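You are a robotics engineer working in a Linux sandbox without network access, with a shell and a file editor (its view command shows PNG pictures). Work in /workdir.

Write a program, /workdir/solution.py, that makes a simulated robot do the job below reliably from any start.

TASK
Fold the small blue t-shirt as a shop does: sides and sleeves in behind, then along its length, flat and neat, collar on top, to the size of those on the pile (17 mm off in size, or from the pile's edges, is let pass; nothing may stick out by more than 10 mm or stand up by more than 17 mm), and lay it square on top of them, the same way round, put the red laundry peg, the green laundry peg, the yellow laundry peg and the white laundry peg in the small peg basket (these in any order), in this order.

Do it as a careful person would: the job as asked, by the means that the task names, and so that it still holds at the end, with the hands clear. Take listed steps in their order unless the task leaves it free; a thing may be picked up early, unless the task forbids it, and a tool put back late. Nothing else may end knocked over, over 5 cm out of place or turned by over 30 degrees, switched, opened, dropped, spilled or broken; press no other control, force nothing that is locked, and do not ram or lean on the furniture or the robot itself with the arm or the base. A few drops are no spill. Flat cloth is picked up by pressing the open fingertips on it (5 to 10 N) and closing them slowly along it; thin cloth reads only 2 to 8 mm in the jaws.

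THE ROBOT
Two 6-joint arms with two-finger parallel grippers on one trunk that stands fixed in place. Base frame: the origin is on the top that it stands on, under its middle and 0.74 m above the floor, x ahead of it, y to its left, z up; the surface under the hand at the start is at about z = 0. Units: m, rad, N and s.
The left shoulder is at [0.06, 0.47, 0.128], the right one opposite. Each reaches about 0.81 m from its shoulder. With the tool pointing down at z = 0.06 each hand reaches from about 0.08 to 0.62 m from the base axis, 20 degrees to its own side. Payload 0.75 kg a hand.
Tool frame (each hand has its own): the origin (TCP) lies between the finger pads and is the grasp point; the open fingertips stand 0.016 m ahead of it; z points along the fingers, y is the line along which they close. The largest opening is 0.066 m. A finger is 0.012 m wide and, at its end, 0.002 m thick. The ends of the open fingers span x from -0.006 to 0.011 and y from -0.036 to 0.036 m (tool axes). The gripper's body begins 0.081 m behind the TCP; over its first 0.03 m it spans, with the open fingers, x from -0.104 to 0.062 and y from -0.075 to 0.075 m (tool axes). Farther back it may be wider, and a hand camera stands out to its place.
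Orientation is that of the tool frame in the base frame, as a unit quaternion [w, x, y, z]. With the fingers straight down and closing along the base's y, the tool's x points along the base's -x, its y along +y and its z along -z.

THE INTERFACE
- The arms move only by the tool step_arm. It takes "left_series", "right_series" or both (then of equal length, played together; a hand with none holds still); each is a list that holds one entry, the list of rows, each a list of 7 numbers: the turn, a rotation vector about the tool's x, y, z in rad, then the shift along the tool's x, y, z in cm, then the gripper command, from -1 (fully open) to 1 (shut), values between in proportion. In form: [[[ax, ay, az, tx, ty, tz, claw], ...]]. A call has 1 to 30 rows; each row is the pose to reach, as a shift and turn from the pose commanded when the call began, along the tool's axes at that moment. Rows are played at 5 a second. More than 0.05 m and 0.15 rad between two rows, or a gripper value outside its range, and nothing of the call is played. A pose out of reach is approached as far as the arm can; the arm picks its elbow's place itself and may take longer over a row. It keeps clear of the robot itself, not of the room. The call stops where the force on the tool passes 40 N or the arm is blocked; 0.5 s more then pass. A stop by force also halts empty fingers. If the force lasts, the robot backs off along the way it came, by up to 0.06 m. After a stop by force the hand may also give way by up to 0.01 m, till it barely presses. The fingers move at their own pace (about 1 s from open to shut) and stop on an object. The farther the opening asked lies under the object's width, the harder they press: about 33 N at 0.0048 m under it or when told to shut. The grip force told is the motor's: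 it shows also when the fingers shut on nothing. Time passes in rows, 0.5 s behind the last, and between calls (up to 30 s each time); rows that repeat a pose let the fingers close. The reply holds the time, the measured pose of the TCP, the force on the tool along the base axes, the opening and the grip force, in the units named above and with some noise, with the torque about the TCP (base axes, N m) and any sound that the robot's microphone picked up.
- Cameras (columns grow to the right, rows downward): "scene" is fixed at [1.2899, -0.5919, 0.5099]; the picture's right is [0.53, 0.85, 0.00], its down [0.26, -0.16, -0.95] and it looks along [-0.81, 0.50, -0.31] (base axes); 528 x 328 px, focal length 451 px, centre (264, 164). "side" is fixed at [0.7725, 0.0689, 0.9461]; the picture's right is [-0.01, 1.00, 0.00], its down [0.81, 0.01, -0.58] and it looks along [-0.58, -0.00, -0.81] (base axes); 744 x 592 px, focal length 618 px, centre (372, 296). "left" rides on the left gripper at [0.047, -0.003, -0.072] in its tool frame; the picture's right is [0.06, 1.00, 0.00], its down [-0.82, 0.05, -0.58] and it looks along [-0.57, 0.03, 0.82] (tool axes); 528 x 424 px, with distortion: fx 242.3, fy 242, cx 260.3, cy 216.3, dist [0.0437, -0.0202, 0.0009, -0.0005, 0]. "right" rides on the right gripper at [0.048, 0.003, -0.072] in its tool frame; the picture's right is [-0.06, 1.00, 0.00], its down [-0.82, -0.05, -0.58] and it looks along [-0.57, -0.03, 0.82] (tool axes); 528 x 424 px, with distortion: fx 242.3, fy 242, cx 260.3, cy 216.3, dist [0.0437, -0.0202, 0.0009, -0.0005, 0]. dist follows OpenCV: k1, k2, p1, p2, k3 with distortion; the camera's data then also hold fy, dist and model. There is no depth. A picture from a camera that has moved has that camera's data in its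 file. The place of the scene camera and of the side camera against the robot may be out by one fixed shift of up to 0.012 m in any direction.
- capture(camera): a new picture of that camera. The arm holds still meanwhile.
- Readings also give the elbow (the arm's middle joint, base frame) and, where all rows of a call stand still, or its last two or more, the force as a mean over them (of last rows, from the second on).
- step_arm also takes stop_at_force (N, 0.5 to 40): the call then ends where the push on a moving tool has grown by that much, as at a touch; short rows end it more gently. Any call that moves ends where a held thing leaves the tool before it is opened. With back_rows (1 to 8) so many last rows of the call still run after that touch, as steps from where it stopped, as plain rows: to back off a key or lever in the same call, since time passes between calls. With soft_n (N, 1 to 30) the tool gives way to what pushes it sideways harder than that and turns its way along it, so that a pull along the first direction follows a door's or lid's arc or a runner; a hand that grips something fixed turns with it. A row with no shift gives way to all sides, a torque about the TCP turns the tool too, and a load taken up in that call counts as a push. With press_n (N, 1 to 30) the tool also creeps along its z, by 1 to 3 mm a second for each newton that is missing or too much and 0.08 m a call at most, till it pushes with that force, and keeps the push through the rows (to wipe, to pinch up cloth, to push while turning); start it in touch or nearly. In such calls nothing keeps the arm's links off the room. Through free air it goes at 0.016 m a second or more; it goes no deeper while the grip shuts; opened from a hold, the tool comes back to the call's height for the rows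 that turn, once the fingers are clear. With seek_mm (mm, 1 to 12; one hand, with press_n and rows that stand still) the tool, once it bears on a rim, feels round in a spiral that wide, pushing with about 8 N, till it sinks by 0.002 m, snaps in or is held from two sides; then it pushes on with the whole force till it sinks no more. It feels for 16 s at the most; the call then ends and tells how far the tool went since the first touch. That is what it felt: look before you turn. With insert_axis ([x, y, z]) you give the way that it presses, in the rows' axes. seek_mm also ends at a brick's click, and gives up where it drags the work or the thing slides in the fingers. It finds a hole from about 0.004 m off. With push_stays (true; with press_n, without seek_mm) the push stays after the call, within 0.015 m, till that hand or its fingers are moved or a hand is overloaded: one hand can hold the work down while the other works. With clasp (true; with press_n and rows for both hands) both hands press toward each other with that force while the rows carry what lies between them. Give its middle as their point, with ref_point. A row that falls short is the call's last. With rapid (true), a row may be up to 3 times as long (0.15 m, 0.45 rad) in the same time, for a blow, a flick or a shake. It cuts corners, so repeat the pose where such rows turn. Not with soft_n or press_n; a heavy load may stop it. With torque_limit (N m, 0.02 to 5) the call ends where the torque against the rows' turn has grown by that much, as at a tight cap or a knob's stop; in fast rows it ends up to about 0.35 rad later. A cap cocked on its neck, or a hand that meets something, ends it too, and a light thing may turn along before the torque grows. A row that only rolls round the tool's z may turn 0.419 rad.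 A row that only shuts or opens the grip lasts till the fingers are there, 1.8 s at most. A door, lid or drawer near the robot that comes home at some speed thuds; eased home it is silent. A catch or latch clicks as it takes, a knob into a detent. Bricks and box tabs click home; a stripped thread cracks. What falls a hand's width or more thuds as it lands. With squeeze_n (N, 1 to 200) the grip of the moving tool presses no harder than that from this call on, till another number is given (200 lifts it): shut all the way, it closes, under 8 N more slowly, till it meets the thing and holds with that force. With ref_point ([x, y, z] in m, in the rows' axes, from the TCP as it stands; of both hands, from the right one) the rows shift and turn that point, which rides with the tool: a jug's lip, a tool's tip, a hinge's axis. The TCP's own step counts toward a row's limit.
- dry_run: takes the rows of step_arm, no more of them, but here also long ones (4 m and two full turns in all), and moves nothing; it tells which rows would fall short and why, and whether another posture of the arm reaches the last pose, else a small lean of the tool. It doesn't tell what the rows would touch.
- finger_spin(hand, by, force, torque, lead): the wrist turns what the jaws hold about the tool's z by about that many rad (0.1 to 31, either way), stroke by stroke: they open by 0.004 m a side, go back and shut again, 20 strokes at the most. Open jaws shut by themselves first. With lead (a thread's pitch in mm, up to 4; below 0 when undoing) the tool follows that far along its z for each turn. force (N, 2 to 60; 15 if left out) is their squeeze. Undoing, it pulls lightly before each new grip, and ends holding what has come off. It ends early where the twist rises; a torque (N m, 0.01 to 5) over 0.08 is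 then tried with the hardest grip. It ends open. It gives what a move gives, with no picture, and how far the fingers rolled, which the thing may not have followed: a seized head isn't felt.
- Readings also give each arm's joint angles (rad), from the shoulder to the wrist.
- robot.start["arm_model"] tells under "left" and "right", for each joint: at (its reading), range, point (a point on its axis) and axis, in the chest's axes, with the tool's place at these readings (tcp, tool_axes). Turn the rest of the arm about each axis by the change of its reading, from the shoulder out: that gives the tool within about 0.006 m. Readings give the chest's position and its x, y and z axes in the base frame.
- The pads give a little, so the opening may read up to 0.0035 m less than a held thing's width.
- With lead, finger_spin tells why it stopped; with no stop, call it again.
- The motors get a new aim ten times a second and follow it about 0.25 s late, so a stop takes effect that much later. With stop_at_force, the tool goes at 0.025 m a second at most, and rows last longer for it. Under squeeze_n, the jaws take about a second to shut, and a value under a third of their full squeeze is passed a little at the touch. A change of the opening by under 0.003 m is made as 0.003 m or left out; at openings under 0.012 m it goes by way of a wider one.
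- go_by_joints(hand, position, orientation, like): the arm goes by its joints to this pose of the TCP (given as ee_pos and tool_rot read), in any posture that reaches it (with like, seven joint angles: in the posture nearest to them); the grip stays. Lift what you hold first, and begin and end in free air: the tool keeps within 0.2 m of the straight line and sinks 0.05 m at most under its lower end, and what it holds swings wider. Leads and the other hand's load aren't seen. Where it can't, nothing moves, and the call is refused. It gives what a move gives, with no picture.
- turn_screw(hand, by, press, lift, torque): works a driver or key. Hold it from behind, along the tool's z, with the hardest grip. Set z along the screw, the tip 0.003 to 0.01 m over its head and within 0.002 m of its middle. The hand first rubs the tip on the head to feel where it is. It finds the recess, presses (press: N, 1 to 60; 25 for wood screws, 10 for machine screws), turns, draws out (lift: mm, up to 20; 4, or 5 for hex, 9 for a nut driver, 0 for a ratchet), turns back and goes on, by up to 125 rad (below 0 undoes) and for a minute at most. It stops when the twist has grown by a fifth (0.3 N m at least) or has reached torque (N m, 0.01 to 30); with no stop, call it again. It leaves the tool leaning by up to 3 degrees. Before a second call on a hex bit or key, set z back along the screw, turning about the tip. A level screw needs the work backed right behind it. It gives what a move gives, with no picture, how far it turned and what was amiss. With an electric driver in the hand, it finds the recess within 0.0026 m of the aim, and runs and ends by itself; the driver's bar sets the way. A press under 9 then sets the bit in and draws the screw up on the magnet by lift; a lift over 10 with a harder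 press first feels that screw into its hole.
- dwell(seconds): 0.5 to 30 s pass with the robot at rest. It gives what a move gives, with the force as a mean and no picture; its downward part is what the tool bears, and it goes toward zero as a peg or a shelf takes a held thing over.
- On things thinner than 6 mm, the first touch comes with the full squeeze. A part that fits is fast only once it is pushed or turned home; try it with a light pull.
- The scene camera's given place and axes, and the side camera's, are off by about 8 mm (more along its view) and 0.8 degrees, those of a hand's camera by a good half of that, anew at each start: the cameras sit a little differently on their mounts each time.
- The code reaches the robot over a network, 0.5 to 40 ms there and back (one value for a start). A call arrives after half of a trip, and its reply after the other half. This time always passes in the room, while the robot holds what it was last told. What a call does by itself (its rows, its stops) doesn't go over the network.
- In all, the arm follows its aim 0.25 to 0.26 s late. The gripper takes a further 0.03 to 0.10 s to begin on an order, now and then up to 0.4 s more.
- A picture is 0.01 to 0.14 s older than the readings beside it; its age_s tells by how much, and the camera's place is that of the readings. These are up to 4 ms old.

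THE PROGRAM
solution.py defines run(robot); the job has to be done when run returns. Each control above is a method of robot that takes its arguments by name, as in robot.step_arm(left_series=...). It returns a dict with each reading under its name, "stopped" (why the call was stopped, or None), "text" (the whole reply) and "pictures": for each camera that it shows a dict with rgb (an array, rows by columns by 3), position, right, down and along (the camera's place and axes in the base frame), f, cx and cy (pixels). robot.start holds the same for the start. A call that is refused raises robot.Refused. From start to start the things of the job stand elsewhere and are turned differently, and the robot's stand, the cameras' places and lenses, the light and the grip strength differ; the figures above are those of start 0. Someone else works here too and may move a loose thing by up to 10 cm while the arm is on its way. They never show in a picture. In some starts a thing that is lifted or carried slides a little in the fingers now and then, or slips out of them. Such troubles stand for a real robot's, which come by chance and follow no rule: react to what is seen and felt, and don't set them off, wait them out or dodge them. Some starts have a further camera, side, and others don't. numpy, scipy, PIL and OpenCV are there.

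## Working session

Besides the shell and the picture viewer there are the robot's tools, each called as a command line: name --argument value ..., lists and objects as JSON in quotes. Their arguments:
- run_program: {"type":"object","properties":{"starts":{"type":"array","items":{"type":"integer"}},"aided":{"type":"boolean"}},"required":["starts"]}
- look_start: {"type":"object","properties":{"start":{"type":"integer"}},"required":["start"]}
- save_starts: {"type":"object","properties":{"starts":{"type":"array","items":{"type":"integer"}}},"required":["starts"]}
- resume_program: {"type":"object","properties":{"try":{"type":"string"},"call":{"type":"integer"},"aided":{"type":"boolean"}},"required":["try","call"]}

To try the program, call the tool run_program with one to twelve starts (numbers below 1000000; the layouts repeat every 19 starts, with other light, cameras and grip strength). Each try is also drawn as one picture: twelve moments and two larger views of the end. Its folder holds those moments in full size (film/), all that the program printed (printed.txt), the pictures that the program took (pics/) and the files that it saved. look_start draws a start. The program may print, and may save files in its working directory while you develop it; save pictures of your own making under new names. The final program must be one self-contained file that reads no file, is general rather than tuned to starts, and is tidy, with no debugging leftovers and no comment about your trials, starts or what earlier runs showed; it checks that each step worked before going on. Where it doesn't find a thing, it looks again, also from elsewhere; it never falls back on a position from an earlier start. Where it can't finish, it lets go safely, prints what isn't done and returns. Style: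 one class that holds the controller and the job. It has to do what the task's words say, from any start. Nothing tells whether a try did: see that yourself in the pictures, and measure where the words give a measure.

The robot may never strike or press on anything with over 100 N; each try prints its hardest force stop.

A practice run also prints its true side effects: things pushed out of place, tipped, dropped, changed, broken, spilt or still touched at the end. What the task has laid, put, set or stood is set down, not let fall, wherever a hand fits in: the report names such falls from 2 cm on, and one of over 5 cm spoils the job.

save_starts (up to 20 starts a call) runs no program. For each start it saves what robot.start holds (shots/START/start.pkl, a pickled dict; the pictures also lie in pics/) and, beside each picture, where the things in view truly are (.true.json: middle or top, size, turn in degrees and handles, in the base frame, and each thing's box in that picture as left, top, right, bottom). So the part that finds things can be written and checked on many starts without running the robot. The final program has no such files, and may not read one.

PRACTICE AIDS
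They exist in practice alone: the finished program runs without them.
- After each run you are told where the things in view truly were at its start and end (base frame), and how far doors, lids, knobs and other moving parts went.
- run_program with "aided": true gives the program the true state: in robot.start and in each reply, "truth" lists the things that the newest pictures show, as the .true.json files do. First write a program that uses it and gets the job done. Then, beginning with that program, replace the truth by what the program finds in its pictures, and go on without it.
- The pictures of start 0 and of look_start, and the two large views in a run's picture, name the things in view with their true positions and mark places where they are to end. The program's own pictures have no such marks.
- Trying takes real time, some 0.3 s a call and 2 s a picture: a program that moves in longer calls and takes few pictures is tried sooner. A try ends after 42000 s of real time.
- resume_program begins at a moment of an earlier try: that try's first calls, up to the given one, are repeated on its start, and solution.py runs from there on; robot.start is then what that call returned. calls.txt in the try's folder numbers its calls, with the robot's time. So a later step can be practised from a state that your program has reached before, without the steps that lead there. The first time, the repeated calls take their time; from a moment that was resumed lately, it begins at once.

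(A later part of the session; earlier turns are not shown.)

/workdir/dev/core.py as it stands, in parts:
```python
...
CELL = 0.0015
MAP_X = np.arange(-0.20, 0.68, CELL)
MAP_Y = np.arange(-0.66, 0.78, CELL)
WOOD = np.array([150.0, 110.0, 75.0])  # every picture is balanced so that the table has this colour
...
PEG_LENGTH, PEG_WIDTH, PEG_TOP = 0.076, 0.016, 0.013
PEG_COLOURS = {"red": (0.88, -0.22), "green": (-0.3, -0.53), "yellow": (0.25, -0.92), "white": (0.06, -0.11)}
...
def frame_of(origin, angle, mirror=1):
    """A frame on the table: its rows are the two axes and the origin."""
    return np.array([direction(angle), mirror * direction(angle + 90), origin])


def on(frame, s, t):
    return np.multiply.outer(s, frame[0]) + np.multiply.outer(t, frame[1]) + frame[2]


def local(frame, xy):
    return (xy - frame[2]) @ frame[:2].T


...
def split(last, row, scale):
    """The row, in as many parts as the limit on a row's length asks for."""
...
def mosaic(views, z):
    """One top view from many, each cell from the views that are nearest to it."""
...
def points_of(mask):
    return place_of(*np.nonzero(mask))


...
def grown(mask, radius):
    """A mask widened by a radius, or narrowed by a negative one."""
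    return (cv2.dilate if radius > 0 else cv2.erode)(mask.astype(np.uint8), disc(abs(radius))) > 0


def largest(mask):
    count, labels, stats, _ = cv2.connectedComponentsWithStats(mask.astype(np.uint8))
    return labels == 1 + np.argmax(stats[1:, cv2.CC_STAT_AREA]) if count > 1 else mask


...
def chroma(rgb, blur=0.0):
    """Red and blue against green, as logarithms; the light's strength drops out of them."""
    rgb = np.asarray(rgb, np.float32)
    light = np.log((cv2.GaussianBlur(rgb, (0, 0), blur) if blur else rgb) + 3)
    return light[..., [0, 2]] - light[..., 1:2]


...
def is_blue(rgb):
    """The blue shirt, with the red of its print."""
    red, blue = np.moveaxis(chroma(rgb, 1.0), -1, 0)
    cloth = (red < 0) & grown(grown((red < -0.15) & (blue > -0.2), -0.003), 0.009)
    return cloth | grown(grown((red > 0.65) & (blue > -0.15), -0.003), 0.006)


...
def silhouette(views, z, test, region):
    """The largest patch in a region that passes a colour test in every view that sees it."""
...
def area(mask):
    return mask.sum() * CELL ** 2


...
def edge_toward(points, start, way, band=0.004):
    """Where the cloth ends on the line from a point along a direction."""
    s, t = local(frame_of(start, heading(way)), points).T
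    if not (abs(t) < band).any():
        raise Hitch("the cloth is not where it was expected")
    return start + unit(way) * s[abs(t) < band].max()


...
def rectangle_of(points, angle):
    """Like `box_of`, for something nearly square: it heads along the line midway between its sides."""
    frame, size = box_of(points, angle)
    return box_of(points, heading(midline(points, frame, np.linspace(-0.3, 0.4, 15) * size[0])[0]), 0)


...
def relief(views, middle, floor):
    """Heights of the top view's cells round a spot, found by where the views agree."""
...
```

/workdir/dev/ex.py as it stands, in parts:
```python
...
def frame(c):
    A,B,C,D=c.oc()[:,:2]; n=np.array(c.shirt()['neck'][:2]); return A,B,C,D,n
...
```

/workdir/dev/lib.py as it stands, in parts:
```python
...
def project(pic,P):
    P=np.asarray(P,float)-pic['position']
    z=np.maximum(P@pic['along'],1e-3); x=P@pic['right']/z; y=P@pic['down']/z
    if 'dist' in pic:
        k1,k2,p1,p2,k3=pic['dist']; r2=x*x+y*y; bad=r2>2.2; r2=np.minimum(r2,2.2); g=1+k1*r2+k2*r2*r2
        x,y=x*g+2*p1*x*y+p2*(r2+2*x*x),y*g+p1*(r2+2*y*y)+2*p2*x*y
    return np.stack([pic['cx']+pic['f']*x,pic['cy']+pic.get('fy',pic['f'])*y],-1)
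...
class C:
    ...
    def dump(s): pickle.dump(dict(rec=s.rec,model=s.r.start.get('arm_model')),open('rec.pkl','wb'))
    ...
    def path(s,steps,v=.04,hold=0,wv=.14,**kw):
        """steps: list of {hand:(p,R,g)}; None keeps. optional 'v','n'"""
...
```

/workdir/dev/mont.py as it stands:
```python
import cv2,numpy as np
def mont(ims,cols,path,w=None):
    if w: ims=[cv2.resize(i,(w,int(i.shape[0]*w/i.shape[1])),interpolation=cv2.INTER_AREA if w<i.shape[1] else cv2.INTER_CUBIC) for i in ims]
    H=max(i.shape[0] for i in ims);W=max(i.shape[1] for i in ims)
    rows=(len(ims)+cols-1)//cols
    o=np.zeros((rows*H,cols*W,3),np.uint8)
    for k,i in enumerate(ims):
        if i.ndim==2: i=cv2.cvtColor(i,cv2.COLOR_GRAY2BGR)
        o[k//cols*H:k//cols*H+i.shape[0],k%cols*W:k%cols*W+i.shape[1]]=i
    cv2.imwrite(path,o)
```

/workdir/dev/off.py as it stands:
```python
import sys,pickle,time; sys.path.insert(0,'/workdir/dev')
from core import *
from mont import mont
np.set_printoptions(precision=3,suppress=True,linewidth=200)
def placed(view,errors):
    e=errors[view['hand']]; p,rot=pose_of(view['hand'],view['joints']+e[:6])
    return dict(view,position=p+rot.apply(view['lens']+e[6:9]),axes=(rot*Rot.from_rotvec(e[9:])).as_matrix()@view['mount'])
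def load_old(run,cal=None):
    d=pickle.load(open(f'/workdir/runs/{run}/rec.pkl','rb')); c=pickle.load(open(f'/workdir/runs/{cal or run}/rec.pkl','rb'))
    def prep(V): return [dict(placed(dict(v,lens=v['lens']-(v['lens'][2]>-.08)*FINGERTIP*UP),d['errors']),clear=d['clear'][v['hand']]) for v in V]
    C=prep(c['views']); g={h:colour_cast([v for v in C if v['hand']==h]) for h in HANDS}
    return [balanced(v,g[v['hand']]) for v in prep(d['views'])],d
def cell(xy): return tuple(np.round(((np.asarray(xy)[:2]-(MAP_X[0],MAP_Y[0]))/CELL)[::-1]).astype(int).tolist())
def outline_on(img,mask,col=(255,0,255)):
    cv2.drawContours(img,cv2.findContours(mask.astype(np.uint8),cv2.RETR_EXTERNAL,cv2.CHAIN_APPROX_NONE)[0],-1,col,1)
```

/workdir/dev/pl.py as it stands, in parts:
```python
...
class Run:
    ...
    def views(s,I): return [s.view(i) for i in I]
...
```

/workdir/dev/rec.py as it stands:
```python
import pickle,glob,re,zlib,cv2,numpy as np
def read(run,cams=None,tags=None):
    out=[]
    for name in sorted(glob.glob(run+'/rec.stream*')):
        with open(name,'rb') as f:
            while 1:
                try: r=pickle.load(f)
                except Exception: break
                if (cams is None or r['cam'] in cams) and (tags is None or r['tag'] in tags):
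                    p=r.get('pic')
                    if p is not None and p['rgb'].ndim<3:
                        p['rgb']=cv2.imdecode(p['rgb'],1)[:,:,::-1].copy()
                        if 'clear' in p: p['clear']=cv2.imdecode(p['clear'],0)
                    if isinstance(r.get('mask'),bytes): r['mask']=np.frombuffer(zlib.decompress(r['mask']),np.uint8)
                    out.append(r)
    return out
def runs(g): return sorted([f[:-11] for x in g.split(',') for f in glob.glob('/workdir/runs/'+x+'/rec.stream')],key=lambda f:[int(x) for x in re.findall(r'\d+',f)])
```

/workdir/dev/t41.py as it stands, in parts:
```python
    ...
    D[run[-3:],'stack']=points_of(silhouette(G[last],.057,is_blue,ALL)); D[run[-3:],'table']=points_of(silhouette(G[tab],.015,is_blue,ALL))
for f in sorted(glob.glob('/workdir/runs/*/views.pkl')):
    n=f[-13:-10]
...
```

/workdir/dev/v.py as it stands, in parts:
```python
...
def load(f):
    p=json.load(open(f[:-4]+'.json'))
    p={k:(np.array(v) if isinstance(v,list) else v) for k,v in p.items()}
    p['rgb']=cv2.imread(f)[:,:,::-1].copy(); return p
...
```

```bash
cd /workdir; cat dev/devx.py; cat dev/mk.sh; cat dev/ed.py; cat dev/fake2.py
```

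```text
"""development wrapper: logging, recording, truth"""
import zlib,sys,os,re,time,pickle,traceback
sys.path.insert(0,'/workdir/dev')
import core
from core import *
np.set_printoptions(precision=3,suppress=True,linewidth=200)
def mm(v): return str(np.round(np.asarray(v,float)*1000).astype(int).tolist()).replace(', ',',')
SNAP_AFTER=('lay_out','hang_out','fold_second_side','turn_strip','fold_length','lay_on_pile','fetch_pile','return_pile','smooth','clear_pile','make_room','stow_pegs','let_go','square_up')
TRACE=SNAP_AFTER+('calibrate','locate_pile','move_basket','clear_pegs','locate_pegs','pick_peg','set_peg_down','spread_shirt','next_hold','fold_line_hold','see_strip','see_packet','pinch','locate_basket','push_pile')
class Dev(ShirtFolder):
    def __init__(s,robot):
        s.out=sys.stdout; sys.stdout=open('log.txt','w',buffering=1); s.f=open('rec.stream','wb')
        s.T={}; s.n=0; s.count={}; s.side='side' in robot.start.get('pictures',{}); s.t0=time.time(); s.story=[]
        m=re.search(r'(\d+)_start(\d+)',os.getcwd()); s.runno,s.start=int(m.group(1)),int(m.group(2))
        if 'left_ee_pos' not in robot.start: robot.start.update(robot.dwell(seconds=.5)); s.n+=1
        s.note(robot.start); s.T0=dict(s.T); super().__init__(robot)
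        for name in TRACE:
            if hasattr(s,name): setattr(s,name,s.traced(name,getattr(s,name)))
    def traced(s,name,f):
        def g(*a,**k):
            s.count[name]=i=s.count.get(name,0)+1
            if name not in('locate_basket',): print(f'>> {name}{i} t={s.reading.get("clock")} real={time.time()-s.t0:.0f} #{s.n}', s.brief(a) if name not in('next_hold','hang_out') else '')
            try: r=f(*a,**k)
            except Exception as e:
                print(f'!! {name}{i}: {type(e).__name__} {e}')
                if not getattr(e,'told',0): s.story.append(f'!{name}:{e}'); e.told=1; s.snap(f'x{len(s.story)}')
                raise
            if name=='locate_pile':
                y=s.T.get('folded yellow t-shirt'); print('<< pile',s.brief(s.pile),y and (mm(y['centre']),y['yaw']-90))
            if r is not None and name!='locate_basket': print(f'<< {name}{i}',s.brief(r))
            if name=='next_hold': s.story.append(r[0])
            if name in SNAP_AFTER:
                if name not in('lay_out','hang_out','let_go'): s.story.append(name[:4])
                s.snap(f'{name}{i}')
            return r
        g.__name__=name
        return g
    def brief(s,x):
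        if isinstance(x,Packet): return f'P{s.brief(x.frame)} {mm(x.size)} {s.brief(x.heights)} out{x.sticks_out*1000:.0f} {x.print_up}'
        if isinstance(x,dict): return '{'+' '.join(f'{k}:{s.brief(v)}' for k,v in x.items())+'}'
        if isinstance(x,(tuple,list)): return '('+' '.join(map(s.brief,x))+')'
        if isinstance(x,Rot): y,l=attitude(x); return f'yaw{y:.0f}lean{np.round(l).astype(int).tolist()}'
        if isinstance(x,np.ndarray) and x.shape==(len(MAP_X),len(MAP_Y)) and x.dtype!=bool: return 'heights'+mm(np.nanpercentile(x,[10,50,90,99,100]))
        if callable(x): return x.__name__
        if isinstance(x,np.ndarray): return f'frame{mm(x[2])}@{heading(x[0]):.1f}' if x.shape==(3,2) else mm(x) if x.size<8 else f'array{x.shape}'
        if isinstance(x,float): return f'{x:.3f}'
        return str(x)
    def note(s,r):
        for t in r.get('truth',[]) or []:
            if 'centre' in t: s.T[t['name']]=t
    cap=1e9; scoop=False
    def lay_on_pile(s,*a):
        s.scoop=True
        try: return super().lay_on_pile(*a)
        finally: s.scoop=False
    def check_grip(s,*hands):
        if s.scoop:
            s.count['G']=i=s.count.get('G',0)+1
            for h in HANDS: s.put(cam='hand',tag=f'G{i}{h[0]}',pic=s.placed(s.capture(h)))
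        super().check_grip(*hands)
    def call(s,name,**k):
        if time.time()-s.t0>s.cap: s.story.append('CAP'); raise TimeoutError
        t=time.time(); r=super().call(name,**k); s.note(r); s.n+=1
        if name!='capture':
            print('#%d'%s.n,name[:4],'t',r.get('clock'),'r%.0f'%(time.time()-t),r['stopped'] or '','OOR' if 'out of reach' in r['text'] else '',' '.join(a for a in k if 'series' not in a and name=='step_arm'),
              *[f"| {h[0]} {mm(s.pose(h)[0])} e{mm(s.pose(h)[0]-s.aim[h][0])} F{r[h+'_ft_force']} w{r[h+'_gripper_width']*1000:.1f}".replace(', ',',') for h in HANDS if h+'_series' in k], r.get('sound') or '')
            if r['stopped'] or 'out of reach' in r['text']: print('TEXT',r['text'][:400].replace('\n',' '))
        return r
    def put(s,**d):
        if 'pic' in d:
            p=d['pic']=dict(d['pic']); p['rgb']=cv2.imencode('.jpg',p['rgb'][:,:,::-1],[cv2.IMWRITE_JPEG_QUALITY,93,cv2.IMWRITE_JPEG_SAMPLING_FACTOR,cv2.IMWRITE_JPEG_SAMPLING_FACTOR_444])[1]
            if 'clear' in p: p['clear']=cv2.imencode('.png',p['clear'])[1]
        if 'mask' in d: d['mask']=zlib.compress(d['mask'].tobytes())
        if s.f.tell()>35e6: s.f.close(); s.part+=1; s.f=open(f'rec.stream{s.part}','wb')
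        pickle.dump(dict(d,n=s.n,truth=dict(s.T)),s.f); s.f.flush()
    part=0
    def calibrate(s):
        super().calibrate(); pickle.dump(s.state(),open('state.pkl','wb'))
    def look(s,h):
        v=super().look(h); s.put(cam='view',tag=str(s.n),pic=v); return v
    def see_shirt(s,*a,**k):
        views,mask=super().see_shirt(*a,**k); s.count['see']=i=s.count.get('see',0)+1
        s.put(cam='mask',tag=f'see{i}',mask=np.packbits(mask),views=len(views)); print(f'see{i} #{s.n} area {area(mask):.4f}'); s.snap(f'see{i}',quiet=True); return views,mask
    def snap(s,tag,quiet=False):
        c='side' if s.side else 'scene'
        s.put(cam='side',tag=tag,pic=s.call('capture',camera=c)['pictures'][c])
        t=s.T.get('small blue t-shirt')
        if not quiet: print('#%d'%s.n,'SNAP',tag,'' if not t else f"c{mm(t['centre'])} top{t.get('top_z')} open{t.get('lies_open')} oc{mm(t.get('own_corners',0))} n{t.get('neck')}".replace(', ',','))
    def inspect(s,spot,z,*a):
        if a: return super().inspect(spot,z,*a)
        floor=z>.04; s.count['insp']=i=s.count.get('insp',0)+1; tag=('stack' if floor else 'packet')+str(i)
        s.put(cam='mark',tag=tag); v=super().inspect(spot,z); s.put(cam='mark',tag='end'); s.snap(tag,quiet=True); s.measure(tag,floor); return v
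    def measure(s,tag,floor):
        t=s.T.get('small blue t-shirt'); y=s.T.get('folded yellow t-shirt'); c=s.T.get('folded cream t-shirt')
        if not t: return
        if y and floor:
            f=frame_of(y['centre'][:2],y['yaw']-90); print('ONPILE',tag,mm(local(f,np.array(t['corners'])[:,:2])),'neck',mm(local(f,np.array(t['neck'][:2]))),'top',t['top_z'],'yellow',y['centre'],y['yaw'],'cream',c and (mm(local(f,np.array(c['centre'][:2]))),c['yaw']-y['yaw']))
        else: print('CORNERS',tag,mm(t['corners']),'top',t['top_z'])
    def attempt(s,step,*a,**k):
        if step.__name__=='fold_and_stack':
            f=step
            def fold_and_stack():
                s.story.append('|')
                try: f()
                except Spoilt as e:
                    if not getattr(e,'told',0): s.story.append(f'!{e}'); e.told=1
                    raise
            step=fold_and_stack
        return super().attempt(step,*a,**k)
    def state(s): return {k:getattr(s,k) for k in('errors','friction','sag','gains','clear','front','pile','middle_y','collar','basket','basket_home','table','pile_home')}
    def restore(s,run):
        for k,v in pickle.load(open('/workdir/runs/'+run+'/state.pkl','rb')).items(): setattr(s,k,v)
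        s.aim={h:s.pose(h) for h in HANDS}
    def go(s,f):
        try: f()
        except Exception: traceback.print_exc(file=sys.stdout)
        finally:
            s.put(cam='state',tag='state',state=s.state()); s.f.close(); pickle.dump(s.state(),open('state.pkl','wb'))
            print(' '.join(x[:34] for x in s.story)[-330:],f't={s.reading.get("clock")} real={time.time()-s.t0:.0f}',file=s.out)
#!/bin/bash
cd /workdir/dev; cat parts/a_geo.py parts/b_vis.py parts/c_ctl.py parts/d_job.py > core.py; python -m pyflakes core.py 2>/dev/null; python -c "import core"; wc -l core.py
def sub(f,*pairs):
    f='/workdir/dev/'+f; s=open(f).read()
    for a,b in pairs:
        assert s.count(a)>=1,(f,a); s=s.replace(a,b)
    open(f,'w').write(s)
def between(f,a,b,new):
    f='/workdir/dev/'+f; s=open(f).read(); i=s.index(a); j=s.index(b,i) if b else len(s); open(f,'w').write(s[:i]+new+s[j:])
A,B,C,D='parts/a_geo.py','parts/b_vis.py','parts/c_ctl.py','parts/d_job.py'
import sys,pickle; sys.path.insert(0,'/workdir/dev')
from fake import *
rng=np.random.default_rng(int(sys.argv[1]))
class F(ShirtFolder):
    def __init__(s,front,pile):
        super().__init__(Robot()); s.friction={h:np.zeros(6)+1e-9 for h in HANDS}; s.sag={h:np.zeros(6) for h in HANDS}; s.log=[]; s.front=front; s.pile=pile; s.middle_y=0; s.worst=0
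        s.travel({h:viewpoint(h,*STAND_BY) for h in HANDS})
    def look(s,h): return None
    def locate_pile(s): s.robot.tag='loc'; s.inspect(s.pile[2],.033,[(.03,0),(-.03,0)])
    def push_pile(s,*a):
        s.robot.tag='push'; old=s.pile; super().push_pile(*a); d=np.linalg.norm(s.pile[2]-old[2])
        s.pile=frame_of(s.pile[2]+rng.normal(size=2)*(.003+.01*d),heading(s.pile[0])+rng.normal()*(1+8*d)); s.worst=max(s.worst,s.pile[2][0]-s.front)
        s.log.append(f"{'L' if s.aim[LEFT][0][2]<.2 else 'R'}{np.round(s.pile[2]*100).astype(int).tolist()}{heading(s.pile[0]):.0f}".replace(' ',''))
    def turn_strip(s): return frame_of((np.clip(s.front-.455,.054,.075),0),0)
    def check_grip(s,*h): s.ends=s.aim[LEFT][0][0]
    def see_packet(s,spot,floor=0):
        s.robot.tag='insp'; s.inspect(spot,floor+.02); s.robot.tag='lay'; return Packet(s.pile if floor else frame_of((s.ends0+.062,0),0),np.array([.229,.19]),{h:(.078,.086*SIDE[h]) for h in HANDS},np.zeros(3),0,0,True)
bad=0
for n,front,pile in pickle.load(open('piles.pkl','rb'))[:19]:
    c=F(front,pile)
    try:
        c.robot.tag='len'; c.fold_length(); c.ends0=c.ends+.008*(front>.48); pk=c.see_packet(np.array([.18,0])); c.fetch_pile(pk); c.attempt(c.lay_on_pile,pk.frame[2]); c.make_neat(c.pile[2],c.pile); c.log.append('*'); c.attempt(c.return_pile)
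    except Exception as e: print(n,'FAIL',repr(e),traceback.extract_tb(e.__traceback__)[-1].lineno)
    if len(sys.argv)>2 or np.linalg.norm(c.pile[2]-pile[2])>.03 or len(c.log)>int(__import__('os').environ.get('N',30)): print(n,'%.2f'%front,np.round(pile[2]*100).astype(int),'%.0f'%heading(pile[0]),*c.log,'miss',np.round(1000*local(pile,c.pile[2])),'|',*[f'{k[0][:6]}.{k[1]}.{k[2]} {v}'.replace(', ',',').replace('.0,',',') for k,v in c.robot.worst.items() if v>.005])
```

```bash
cd /workdir; tail -12 runs/028_start78/log.txt | cut -c1-200; grep -E "ONPILE|see_packet" runs/028_start78/log.txt | cut -c1-220; cat > dev/t45.py <<'E'
# t45.py : peg finder margins on recorded surveys / peeks with truth
import sys; sys.path.insert(0,'/workdir/dev')
from off import *
import rec as REC,os
f='/workdir/dev/pegviews.pkl'
if not os.path.exists(f):
    S=[]
    for run in REC.runs('033*,034*,037*,038*'):
        R=REC.read(run,('view',)); log=open(run+'/log.txt').read().splitlines()
        ns=[(l.split()[1].rstrip('0123456789'),int(l.split('#')[1].split()[0]),l) for l in log if l.startswith(('>> locate_pegs','>> pick_peg'))]
        for kind,n,l in ns:
            V=[r for r in R if r['n']>n][:2 if kind=='locate_pegs' else 1]
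            if not V: continue
            T={c:V[-1]['truth'][c+' laundry peg']['centre'] for c in PEG_COLOURS if c+' laundry peg' in V[-1]['truth'] and (kind=='locate_pegs' or '('+c in l)}
            S.append((run[-3:],kind,n,cv2.imencode('.png',mosaic([v['pic'] for v in V],PEG_TOP)[130:520,60:610])[1],T))
    pickle.dump(S[:len(S)//2],open(f,'wb')); pickle.dump(S[len(S)//2:],open(f+'2','wb'))
E
cd dev; timeout 570 python3 t45.py; ls -la pegviews*
```

```text
#78 go_b t 544.6 r1    
#79 go_b t 545.4 r0    
#80 SNAP square_up1 c[453,7,53] top0.08 open0.28 oc[[372,-58,48],[359,22,51],[406,57,50],[407,47,66]] n[0.348,0.005,0.049]
>> see_packet3 t=545.4 real=325 #80 ([443,5] 0.042)
#81 step t 547.3 r1   rapid | r [301,-360,264] e[1,0,-1] F[8.3,4.5,4.8] w65.7 
#82 step t 549.5 r1   rapid | l [468,19,275] e[1,10,-55] F[-3.4,2.2,-7.0] w65.5 
#83 step t 550.8 r1   rapid | l [470,8,315] e[4,-1,-14] F[-9.7,7.3,-8.3] w65.5 
#85 step t 551.9 r1   rapid | l [437,38,320] e[5,-3,-11] F[15.0,-12.9,7.1] w65.5 
#87 step t 553.2 r1   rapid | l [368,-19,325] e[-1,-2,-6] F[-13.3,13.3,-10.0] w65.5 
#89 step t 554.4 r1   rapid | l [408,-47,319] e[1,-1,-10] F[-13.6,12.5,-7.9] w65.5 
ONPILE stack3 [[99,-93],[91,86],[-117,55],[-76,-118]] neck [-109,0] top 0.08 yellow [0.457, 0.013, 0.031] 94.0 cream ('[-17,-5]', -1.0)
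<< see_packet3 Pframe[437,3]@3.5 [218,202] heights[60,66,75,81,81] out9 True
>> see_packet1 t=500.4 real=1 #2 ([180,0])
<< see_packet1 Pframe[178,0]@-1.0 [226,188] heights[23,28,33,34,38] out4 True
>> see_packet2 t=524.3 real=172 #56 ([443,5] 0.042)
ONPILE stack2 [[97,-87],[72,98],[-100,86],[-113,-96]] neck [-120,-12] top 0.08 yellow [0.456, 0.013, 0.031] 94.0 cream ('[-16,-5]', -1.0)
<< see_packet2 Pframe[427,1]@8.5 [223,196] heights[60,66,76,80,81] out4 True
>> see_packet3 t=545.4 real=325 #80 ([443,5] 0.042)
ONPILE stack3 [[99,-93],[91,86],[-117,55],[-76,-118]] neck [-109,0] top 0.08 yellow [0.457, 0.013, 0.031] 94.0 cream ('[-17,-5]', -1.0)
<< see_packet3 Pframe[437,3]@3.5 [218,202] heights[60,66,75,81,81] out9 True
-rw-r--r-- 1 agent agent 30017533 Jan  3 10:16 pegviews.pkl
-rw-r--r-- 1 agent agent 28369936 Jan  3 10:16 pegviews.pkl2
```

```bash
cd /workdir; cat > dev/t46.py <<'E'
import sys; sys.path.insert(0,'/workdir/dev')
from off import *
S=pickle.load(open('pegviews.pkl','rb'))+pickle.load(open('pegviews.pkl2','rb'))
X,Y=MAP_X[130:520],MAP_Y[60:610]
offsets=2*CELL*np.stack(np.mgrid[-20:21,-20:21],-1); K=[]
for angle in range(0,180,10):
    s,t=np.moveaxis(abs(local(frame_of((0,0),angle),offsets)),-1,0); body=(s<PEG_LENGTH/2)&(t<PEG_WIDTH/2); around=(s<PEG_LENGTH/2+.018)&(t<.03)&((s>PEG_LENGTH/2+.006)|(t>.015))
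    K.append((body/body.sum()-2.5*around/around.sum()).astype(np.float32))
def score(picture,colour,new):
    tint,own=chroma(picture,.7)-chroma(WOOD),np.array(PEG_COLOURS[colour])-chroma(WOOD); share=tint@own/(own@own); stray=np.linalg.norm(tint-share[...,None]*own,axis=-1)
    alike=np.clip(2*share-.4,0,1)*(stray<.06+.3*share*np.linalg.norm(own))
    if new: alike*=(picture[...,0]>135) if colour=='white' else picture.max(-1)>50
    else: alike*=picture.max(-1)>(135 if colour=='white' else 50)
    co=cv2.blur(alike.astype(np.float32),(2,2))[::2,::2]; sc=np.max([cv2.filter2D(co,-1,k) for k in K],0)
    if new:
        red,blue=np.moveaxis(chroma(picture,1.0),-1,0); sh=ndimage.binary_fill_holes(grown(grown(is_blue(picture),-.014),.014)); sc*=~sh[::2,::2]
    return sc
R={}
for run,kind,n,png,T in S:
    pic=cv2.imdecode(png,1)
    for c,p in T.items():
        if p[2]>.012 or p[0]<.05: continue
        d=np.hypot(X[::2,None]-p[0],Y[::2]-p[1]); reg=(X[::2,None]<.5)&(np.hypot(X[::2,None],Y[::2])>.07)&(Y[::2]>-.56)&(Y[::2]<.25)
        if c=='yellow': reg&=Y[::2]<.15
        if kind=='pick_peg': reg&=d<.06
        for new in (0,1):
            sc=score(pic,c,new); R.setdefault((kind,c,new),[]).append((sc[d<.02].max(),(sc*reg)[d>.035].max(),run,n))
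for k,v in sorted(R.items()):
    a=np.array([x[:2] for x in v]); i=np.argsort(a[:,0]-a[:,1])[:2]
    print(k,len(v),'true',np.percentile(a[:,0],[0,5,50]).round(2),'false',np.percentile(a[:,1],[50,95,100]).round(2),[(v[j][2],v[j][3],*a[j].round(2).tolist()) for j in i] if k[2] else '')
E
cd dev; timeout 570 python3 t46.py | sed -E 's/([0-9]\.[0-9]{2})[0-9]+/\1/g'
```

```text
('locate_pegs', 'green', 0) 141 true [0.72 0.73 0.79] false [0.33 0.38 0.41] 
('locate_pegs', 'green', 1) 141 true [0.72 0.73 0.79] false [0.33 0.38 0.41] [('t97', 66, 0.72, 0.37), ('t87', 94, 0.73, 0.36)]
('locate_pegs', 'red', 0) 141 true [0.58 0.73 0.82] false [0.34 0.39 0.51] 
('locate_pegs', 'red', 1) 141 true [0.58 0.73 0.82] false [0.34 0.39 0.51] [('153', 1536, 0.57, 0.30), ('t87', 61, 0.79, 0.5)]
('locate_pegs', 'white', 0) 141 true [0.49 0.74 0.83] false [0.44 0.68 0.83] 
('locate_pegs', 'white', 1) 141 true [0.49 0.74 0.83] false [0.36 0.45 0.59] [('107', 1106, 0.87, 0.58), ('t87', 61, 0.79, 0.46)]
('locate_pegs', 'yellow', 0) 141 true [0.61 0.71 0.85] false [0.33 0.4  0.44] 
('locate_pegs', 'yellow', 1) 141 true [0.61 0.71 0.85] false [0.33 0.4  0.44] [('t87', 1102, 0.62, 0.38), ('t87', 1120, 0.70, 0.37)]
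('pick_peg', 'green', 0) 86 true [0.68 0.7  0.75] false [0.35 0.42 0.44] 
('pick_peg', 'green', 1) 86 true [0.68 0.7  0.75] false [0.35 0.42 0.44] [('106', 72, 0.72, 0.43), ('150', 77, 0.68, 0.37)]
('pick_peg', 'red', 0) 76 true [0.7  0.72 0.78] false [0.35 0.39 0.52] 
('pick_peg', 'red', 1) 76 true [0.7  0.72 0.78] false [0.35 0.39 0.52] [('t87', 66, 0.70, 0.5), ('144', 66, 0.73, 0.50)]
('pick_peg', 'white', 0) 91 true [0.65 0.67 0.73] false [0.32 0.46 0.49] 
('pick_peg', 'white', 1) 91 true [0.65 0.67 0.73] false [0.32 0.46 0.49] [('106', 86, 0.73, 0.46), ('t89', 91, 0.79, 0.47)]
('pick_peg', 'yellow', 0) 91 true [0.62 0.76 0.82] false [0.35 0.43 0.51] 
('pick_peg', 'yellow', 1) 91 true [0.62 0.76 0.82] false [0.35 0.43 0.51] [('t87', 80, 0.80, 0.50), ('106', 80, 0.77, 0.47)]
```

```bash
cd /workdir; rm dev/pegviews.pkl*; cat > dev/st.py <<'E'
# st.py : all recorded final stacks (and the table packets before them) as lists of views
import sys,glob,pickle,os; sys.path.insert(0,'/workdir/dev')
from off import *
import rec as REC
def stacks(aided=True):
    if aided:
      for run in REC.runs('037*,038*'):
        cur=None; G={}; TR={}
        for r in REC.read(run,('mark','view')):
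            if r['cam']=='mark': cur=r['tag']
            elif cur and cur!='end': G.setdefault(cur,[]).append(r['pic']); TR[cur]=r['truth']
        T=list(G); last=[t for t in T if t[0]=='s'][-1]; tab=[t for t in T[:T.index(last)] if t[0]=='p'][-1]
        yield run[-3:],G[last],G[tab],TR[last]
    for f in sorted(glob.glob('/workdir/runs/*/views.pkl')):
        d=pickle.load(open(f,'rb')); yield f[-13:-10],d['stack'],d['table'],None
ALL=np.ones((len(MAP_X),len(MAP_Y)),bool)
E
cat > dev/t47.py <<'E'
from st import *
def led(points,frame,size):
    starts=on(frame,np.arange(0.025,0.083,0.003)-size[0]/2,0)
    sides=np.array([[edge_toward(points,p,out,0.002)@out for p in starts] for out in (frame[1],-frame[1])]); return (sides[:,3:]-sides[:,:-3]).max(1)
for n,V,VT,T in stacks():
    o=[]
    for z in (.015,.004):
        P=points_of(silhouette(V,.042+z,is_blue,ALL)); f,s=rectangle_of(P,0); o.append(f'{np.round(s*1000).astype(int)} {np.round(1000*led(P,f,s)).astype(int)}')
    t=T and T['small blue t-shirt']
    print(n,*o,t and {k:t[k] for k in t if k in('size',)})
E
cd dev; timeout 570 python3 t47.py
```

```text
138 [232 189] [3 2] [236 192] [3 2] {}
139 [231 182] [9 2] [240 188] [12  2] {}
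140 [231 184] [1 2] [242 186] [3 3] {}
141 [234 183] [2 2] [242 186] [4 2] {}
142 [225 185] [2 0] [232 187] [2 0] {}
143 [236 190] [16 15] [241 195] [17 15] {}
144 [226 185] [3 9] [233 191] [ 4 10] {}
145 [225 182] [1 5] [231 184] [1 8] {}
146 [232 185] [6 4] [236 188] [6 4] {}
147 [228 185] [4 2] [233 190] [2 3] {}
148 [231 187] [5 3] [239 189] [7 3] {}
149 [229 185] [13  1] [237 190] [15  1] {}
150 [229 183] [1 5] [238 189] [2 6] {}
151 [224 190] [9 2] [230 195] [12  2] {}
152 [236 197] [10  2] [244 203] [12  2] {}
153 [235 186] [4 1] [242 189] [4 2] {}
154 [229 191] [4 1] [237 194] [4 1] {}
155 [229 193] [16  1] [237 197] [18  3] {}
156 [228 192] [6 1] [236 194] [8 1] {}
157 [230 198] [2 6] [237 202] [0 9] {}
158 [230 192] [6 1] [239 197] [10  2] {}
159 [227 192] [11  0] [234 195] [12  0] {}
160 [231 187] [1 2] [238 190] [2 2] {}
161 [229 191] [ 0 15] [236 194] [ 0 18] {}
162 [228 199] [13  8] [235 207] [15  9] None
163 [232 192] [6 6] [240 197] [6 8] None
164 [231 192] [3 0] [239 197] [3 2] None
165 [225 193] [2 3] [234 198] [2 3] None
166 [240 197] [4 9] [245 201] [3 9] None
167 [233 193] [3 3] [241 199] [4 3] None
168 [224 195] [3 0] [231 200] [4 0] None
169 [231 186] [3 6] [238 192] [4 8] None
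170 [237 204] [9 8] [245 210] [9 9] None
171 [229 193] [2 1] [237 198] [5 1] None
172 [236 199] [3 7] [245 205] [3 7] None
173 [233 198] [20  2] [241 202] [22  1] None
174 [235 188] [3 8] [241 193] [3 9] None
175 [233 191] [7 6] [240 196] [7 9] None
177 [232 196] [0 2] [241 202] [1 3] None
178 [219 190] [1 3] [227 195] [9 9] None
179 [233 185] [6 5] [239 190] [6 8] None
180 [229 191] [1 3] [235 195] [1 2] None
181 [229 189] [7 3] [236 194] [9 3] None
182 [235 196] [10  0] [242 201] [10  0] None
183 [228 182] [0 8] [233 189] [1 9] None
184 [232 199] [9 8] [239 207] [ 9 11] None
185 [229 192] [3 1] [235 197] [3 2] None
```

```bash
cd /workdir; cat > dev/t48.py <<'E'
from st import *
k=0
for run in REC.runs(sys.argv[1]):
    cur=None; G={}; TR={}
    for r in REC.read(run,('mark','view')):
        if r['cam']=='mark': cur=r['tag']
        elif cur and cur!='end': G.setdefault(cur,[]).append(r['pic']); TR[cur]=r['truth']
    o=[]
    for t,V in G.items():
        if t[0]!='s' and t!='packet1': continue
        fl=.042*(t[0]=='s'); m=silhouette(V,fl+.015,is_blue,ALL)
        if area(m)<.02: continue
        h=np.where(grown(m,-.012),relief(V,points_of(m).mean(0),fl),np.nan); L=largest(~np.isnan(h))
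        o.append('%s %.0f/%.0f/%.0f'%(t[0],1000*(np.nanmax(h)-fl),1000*(h[L].max()-fl),1000*(TR[t]['small blue t-shirt']['top_z']-fl)))
    print(run[-3:],*o,flush=True)
E
cd dev; (timeout 500 python3 t48.py '037*' > /tmp/o1.txt 2>&1 &) ; timeout 500 python3 t48.py '038*' > /tmp/o2.txt 2>&1; sleep 20; cat /tmp/o1.txt /tmp/o2.txt
```

```text
138 p 57/51/63 s 36/36/37 s 32/32/34 s 30/30/34
139 p 39/39/38 s 32/32/31 s 30/30/31
140 p 48/48/52 s 30/30/34 s 33/33/39 s 32/32/33 s 32/32/32
141 p 58/58/61 s 36/36/35 s 29/29/31 s 29/29/29
142 p 45/45/49 s 36/36/37 s 34/34/34 s 33/33/33 s 34/34/33
143 p 40/40/42 s 30/30/33 s 32/32/34
144 p 36/36/38 s 30/30/33 s 29/29/33
145 p 46/46/46 s 36/36/34 s 30/30/31 s 38/38/37 s 33/33/34 s 34/34/34
146 p 56/56/61 s 39/39/38 s 32/32/33 s 33/33/33
147 p 58/58/69 s 36/36/32 s 33/33/32 s 38/38/37 s 34/34/34 s 32/32/34
148 p 58/58/67 s 58/43/35 s 36/36/32 s 32/32/31 s 30/30/31
149 p 39/39/41 s 32/32/34 s 33/33/34 s 33/33/32 s 32/32/31
150 p 40/40/40 s 30/30/32 s 26/26/32
151 p 46/46/45 s 34/34/36 s 33/33/32 s 30/30/32 s 30/30/32
152 p 58/58/69 s 34/34/35 s 29/29/34 s 27/27/33
153 p 44/44/48 s 45/45/34 s 36/36/30 s 36/36/29 s 39/39/29 s 33/33/34 s 34/34/33
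154 p 48/48/47 s 39/39/39 s 33/33/31 s 32/32/32
155 p 51/51/56 s 33/33/35 s 32/32/33 s 29/29/32
156 p 40/40/39 s 40/40/40 s 30/30/34 s 32/32/34
157 p 39/39/37 s 33/33/37 s 27/27/31 s 27/27/29
158 p 36/36/39 s 30/30/32 s 29/29/31
159 p 40/40/39 s 38/38/35 s 30/30/29 s 29/29/30
160 p 46/46/48 s 39/39/36 s 33/33/34 s 33/33/34
161 p 34/34/37 s 33/33/34 s 34/34/33 s 33/33/32 s 33/33/31
```

```bash
cd /workdir; cat > dev/t49.py <<'E'
from st import *
ims=[]
for run,idx in (('037_start148',[0,1]),('038_start153',[0,1,3]),('037_start147',[0])):
    cur=None; G={}
    for r in REC.read('/workdir/runs/'+run,('mark','view')):
        if r['cam']=='mark': cur=r['tag']
        elif cur and cur[0]=='s': G.setdefault(cur,[]).append(r['pic'])
    for i in idx:
        V=list(G.values())[i]; fl=.042; m=silhouette(V,fl+.015,is_blue,ALL); c=cell(points_of(m).mean(0)); sl=np.s_[c[1]-90:c[1]+90,c[0]-80:c[0]+80]
        h=np.where(grown(m,-.012),relief(V,points_of(m).mean(0),fl),np.nan); col=cv2.applyColorMap(np.nan_to_num(np.clip((h-fl)/.05*255,0,255)).astype(np.uint8),cv2.COLORMAP_JET); col[np.isnan(h)]=0
        ims+=[cv2.resize(x[sl],None,fx=1.6,fy=1.6) for x in (mosaic(V,fl+.022)[:,:,::-1].copy(),col)]
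mont(ims,6,'/workdir/dev/a.png')
E
cd dev; python3 t49.py
```

```text
(no output)
```

View /workdir/dev/a.png

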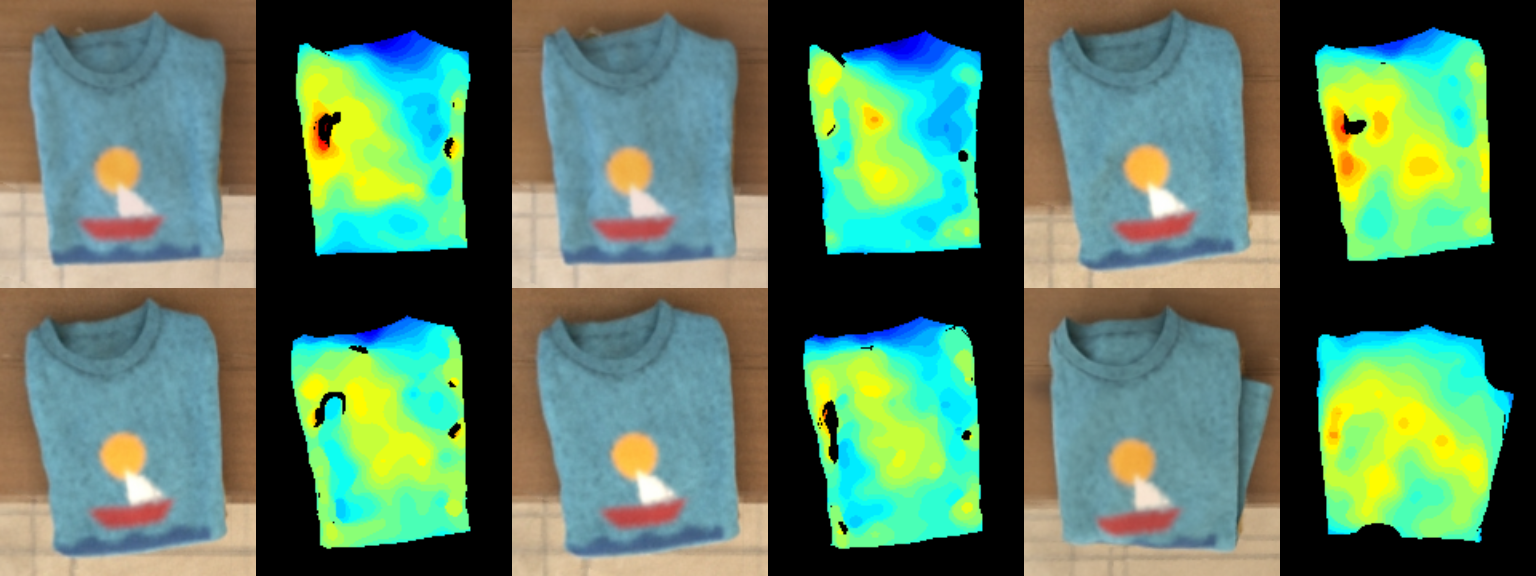

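```bash
cd /workdir; cat > dev/t48.py <<'E'
from st import *
out=[]
for run in REC.runs(sys.argv[1]):
    cur=None; G={}; TR={}
    for r in REC.read(run,('mark','view')):
        if r['cam']=='mark': cur=r['tag']
        elif cur and cur!='end': G.setdefault(cur,[]).append(r['pic']); TR[cur]=r['truth']
    logs={l.split()[1]:float(l.split(' top ')[1].split()[0]) for l in open(run+'/log.txt') if l.startswith(('ONPILE','CORNERS'))}
    for t,V in G.items():
        fl=.042*(t[0]=='s'); m=silhouette(V,fl+.015,is_blue,ALL)
        if area(m)<.02 or t not in logs: continue
        c=cell(points_of(m).mean(0)); sl=np.s_[c[1]-100:c[1]+100,c[0]-100:c[0]+100]
        out.append((run[-3:],t,m[sl],(relief(V,points_of(m).mean(0),fl)[sl]-fl).astype(np.float32),logs[t]-fl))
pickle.dump(out,open('/tmp/h'+sys.argv[1][:3]+'.pkl','wb'))
E
cd dev; (timeout 550 python3 t48.py '037*' > /tmp/o1.txt 2>&1 &) ; timeout 550 python3 t48.py '038*' > /tmp/o2.txt 2>&1; while pgrep -f t48.py >/dev/null; do sleep 2; done; cat /tmp/o1.txt /tmp/o2.txt; cat > t50.py <<'E'
from st import *
D=pickle.load(open('/tmp/h037.pkl','rb'))+pickle.load(open('/tmp/h038.pkl','rb'))
for kind in 'ps':
  for er,lg in ((0,0),(0,1),(.003,0),(.0045,0),(.006,0),(.0045,1)):
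    E=[]
    for n,t,m,h,top in D:
        if t[0]!=kind: continue
        s=~np.isnan(h); s=grown(s,-er) if er else s; s&=grown(m,-.012); s=largest(s) if lg else s
        E.append((1000*h[s].max(),1000*top))
    E=np.array(E); lo=E[:,1]<42; e=(E[:,0]-E[:,1])[lo]
    print(kind,er,lg,len(E),np.percentile(e,[0,5,25,50,75,95,100]).round(0),'missed high:',[(int(a),int(b)) for a,b in E if b>37.5 and a<34.5])
E
python3 t50.py
```

```text
p 0 0 123 [-6. -4. -2. -1.  0.  2.  2.] missed high: []
p 0 1 123 [-6. -4. -2. -1.  0.  2.  2.] missed high: []
p 0.003 0 123 [-6. -4. -2. -1.  0.  2.  2.] missed high: []
p 0.0045 0 123 [-6. -4. -2. -1.  0.  2.  2.] missed high: []
p 0.006 0 123 [-6. -4. -2. -1.  0.  2.  2.] missed high: [(33, 42)]
p 0.0045 1 123 [-6. -4. -2. -1.  0.  2.  2.] missed high: []
s 0 0 80 [-6. -5. -2. -1.  1.  6. 24.] missed high: [(33, 39)]
s 0 1 80 [-6. -5. -2. -1.  1.  6. 11.] missed high: [(33, 39)]
s 0.003 0 80 [-6. -5. -2. -1.  1.  3.  9.] missed high: [(33, 39)]
s 0.0045 0 80 [-6. -5. -2. -1.  1.  3.  7.] missed high: [(33, 39)]
s 0.006 0 80 [-6. -5. -2. -1.  1.  3.  7.] missed high: [(33, 39)]
s 0.0045 1 80 [-6. -5. -2. -1.  1.  3.  7.] missed high: [(33, 39)]
```

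```bash
cd /workdir; cat > dev/t47.py <<'E'
from st import *
ims=[]
for n,V,VT,T in stacks(False):
    P=points_of(silhouette(V,.042+.015,is_blue,ALL)); f,s=rectangle_of(P,0); o=[]
    for out in (-f[1],f[1]):
        side=np.array([edge_toward(P,p,out,.002)@out for p in on(f,np.arange(.019,.083,.003)-s[0]/2,0)])
        rise=side[5:]-side[2:-3]; before=side[2:-3]-side[:-5]
        o.append('%.0f/%.0f'%(1000*rise.max(),1000*(rise-1.5*np.maximum(before,0)).max()))
    k=1500; s_,t_=np.meshgrid(np.arange(180)/k-s[0]/2-.005,(np.arange(350)-175)/k,indexing='ij'); Q=np.dstack([on(f,s_,t_),np.full(s_.shape,.052)]).astype(np.float32)
    a,b=(cv2.remap(V[i]['rgb'],project(V[i],Q),None,cv2.INTER_CUBIC)[:,:,::-1] for i in (3,1)); im=np.hstack([a[:,:175],b[:,175:]]).copy()
    cv2.putText(im,f'{o[0]}  {n}  {o[1]}',(80,160),0,.55,(0,255,255),2); ims.append(im)
mont(ims,4,'/workdir/dev/a.png')
E
cd dev; python3 t47.py
```

```text
(no output)
```

View /workdir/dev/a.png

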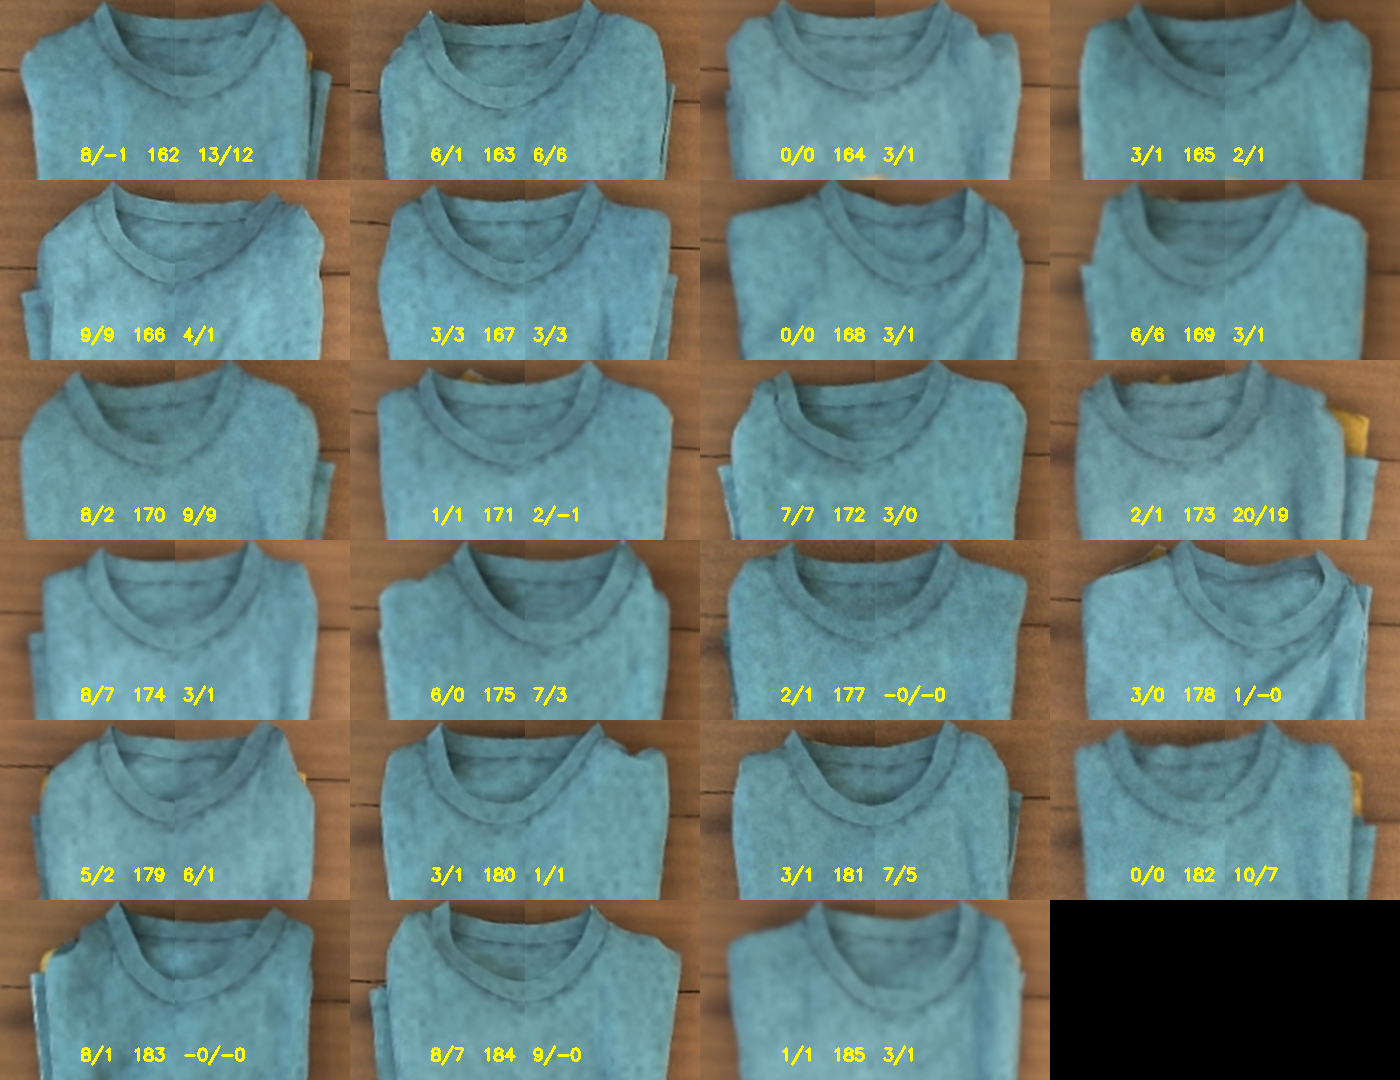

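```bash
cd /workdir; cat > dev/t51.py <<'E'
from st import *
VIS={'162R':15,'163R':7,'164L':4,'166L':11,'167R':7,'169L':9,'170R':12,'172L':10,'173R':23,'174L':10.5,'175L':3,'177L':4,'178R':8,'179L':6,'181R':9,'182R':14,'183L':9,'184L':11,'185R':3}
R={}; names=[]
for n,V,VT,T in stacks(False):
    m=silhouette(V,.042+.015,is_blue,ALL); f,s=rectangle_of(points_of(m),0)
    low=points_of(silhouette(V,.042,is_blue,grown(m,.015)))
    for nm,out,vi in (('L',-f[1],3),('R',f[1],1)):
        names.append(n+nm); one=points_of(silhouette([V[vi]],.05,is_blue,grown(m,.015)))
        for pn,P in (('low',low),('one',one)):
            side=np.array([edge_toward(P,p,out,.001)@out for p in on(f,np.arange(.016,.086,.003)-s[0]/2,0)])
            for w in (3,4):
                for c in (0,1,1.5):
                    rise=side[2+w:]-side[2:-w]; before=side[2:-w]-side[:-w-2]
                    R.setdefault((pn,w,c),[]).append(1000*(rise-c*np.maximum(before,0)).max())
v=np.array([VIS.get(n,0) for n in names])
print(' '*16,' '.join('%3.0f'%x for x in v[v>0]))
for k,a in R.items():
    a=np.array(a); print('%-16s'%str(k),' '.join('%3.0f'%x for x in a[v>0]),'| err %.1f sd %.1f'%((a-v)[v>0].mean(),(a-v)[v>0].std()),'none:',np.sort(a[v==0])[-5:].round(0))
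E
cd dev; python3 t51.py
```

```text
                  15   7   4  11   7   9  12  10  23  10   3   4   8   6   9  14   9  11   3
('low', 3, 0)     13   4   3   9   4   8   9   7  20   9  11   3  10   8   9  10  11   9   4 | err -0.7 sd 2.6 none: [8. 8. 8. 9. 9.]
('low', 3, 1)     12   4   3   8   4   6   9   7  18   9   0   3   1   3   9   9   6   9   3 | err -2.7 sd 1.6 none: [3. 3. 3. 5. 6.]
('low', 3, 1.5)   11   4   3   7   4   6   9   7  17   9   0   3  -0   2   9   8   4   9   2 | err -3.1 sd 2.0 none: [1. 2. 3. 3. 5.]
('low', 4, 0)     16   6   3   9   4  10  10   7  23   9  11   3  10   9  10  15  12  11   4 | err 0.4 sd 2.5 none: [ 9.  9.  9. 10. 11.]
('low', 4, 1)     15   6   3   9   4   9  10   7  23   9   0   3   1   5  10  13   6  11   3 | err -1.4 sd 1.7 none: [5. 5. 6. 6. 7.]
('low', 4, 1.5)   14   6   3   9   4   9  10   7  23   9   0   3  -1   4  10  13   5  11   2 | err -1.8 sd 2.1 none: [2. 3. 5. 5. 7.]
('one', 3, 0)     13   6   3   9   6   8  10   7  22   9  11   3  10   9   9  13  12  11   4 | err 0.0 sd 2.4 none: [ 7.  8.  8.  9. 12.]
('one', 3, 1)     12   4   3   9   6   8  10   6  21   9   2   3   1   6   9  13   6  11   3 | err -1.8 sd 1.6 none: [3. 3. 3. 4. 4.]
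('one', 3, 1.5)   11   4   3   9   6   7  10   5  20   9   2   3  -0   6   9  13   4  10   2 | err -2.2 sd 2.0 none: [2. 3. 3. 3. 4.]
('one', 4, 0)     15   6   3  11   5   8  10   9  23   9  12   3  10   9   9  15  14  11   4 | err 0.5 sd 2.7 none: [ 7.  9.  9.  9. 13.]
('one', 4, 1)     15   4   3  11   5   8  10   7  23   9   2   3   1   6   9  15   8  11   3 | err -1.2 sd 1.6 none: [4. 4. 5. 5. 6.]
('one', 4, 1.5)   15   4   3  11   5   8  10   7  23   9   2   3  -1   6   9  15   6  11   2 | err -1.5 sd 2.0 none: [2. 3. 3. 4. 5.]
```

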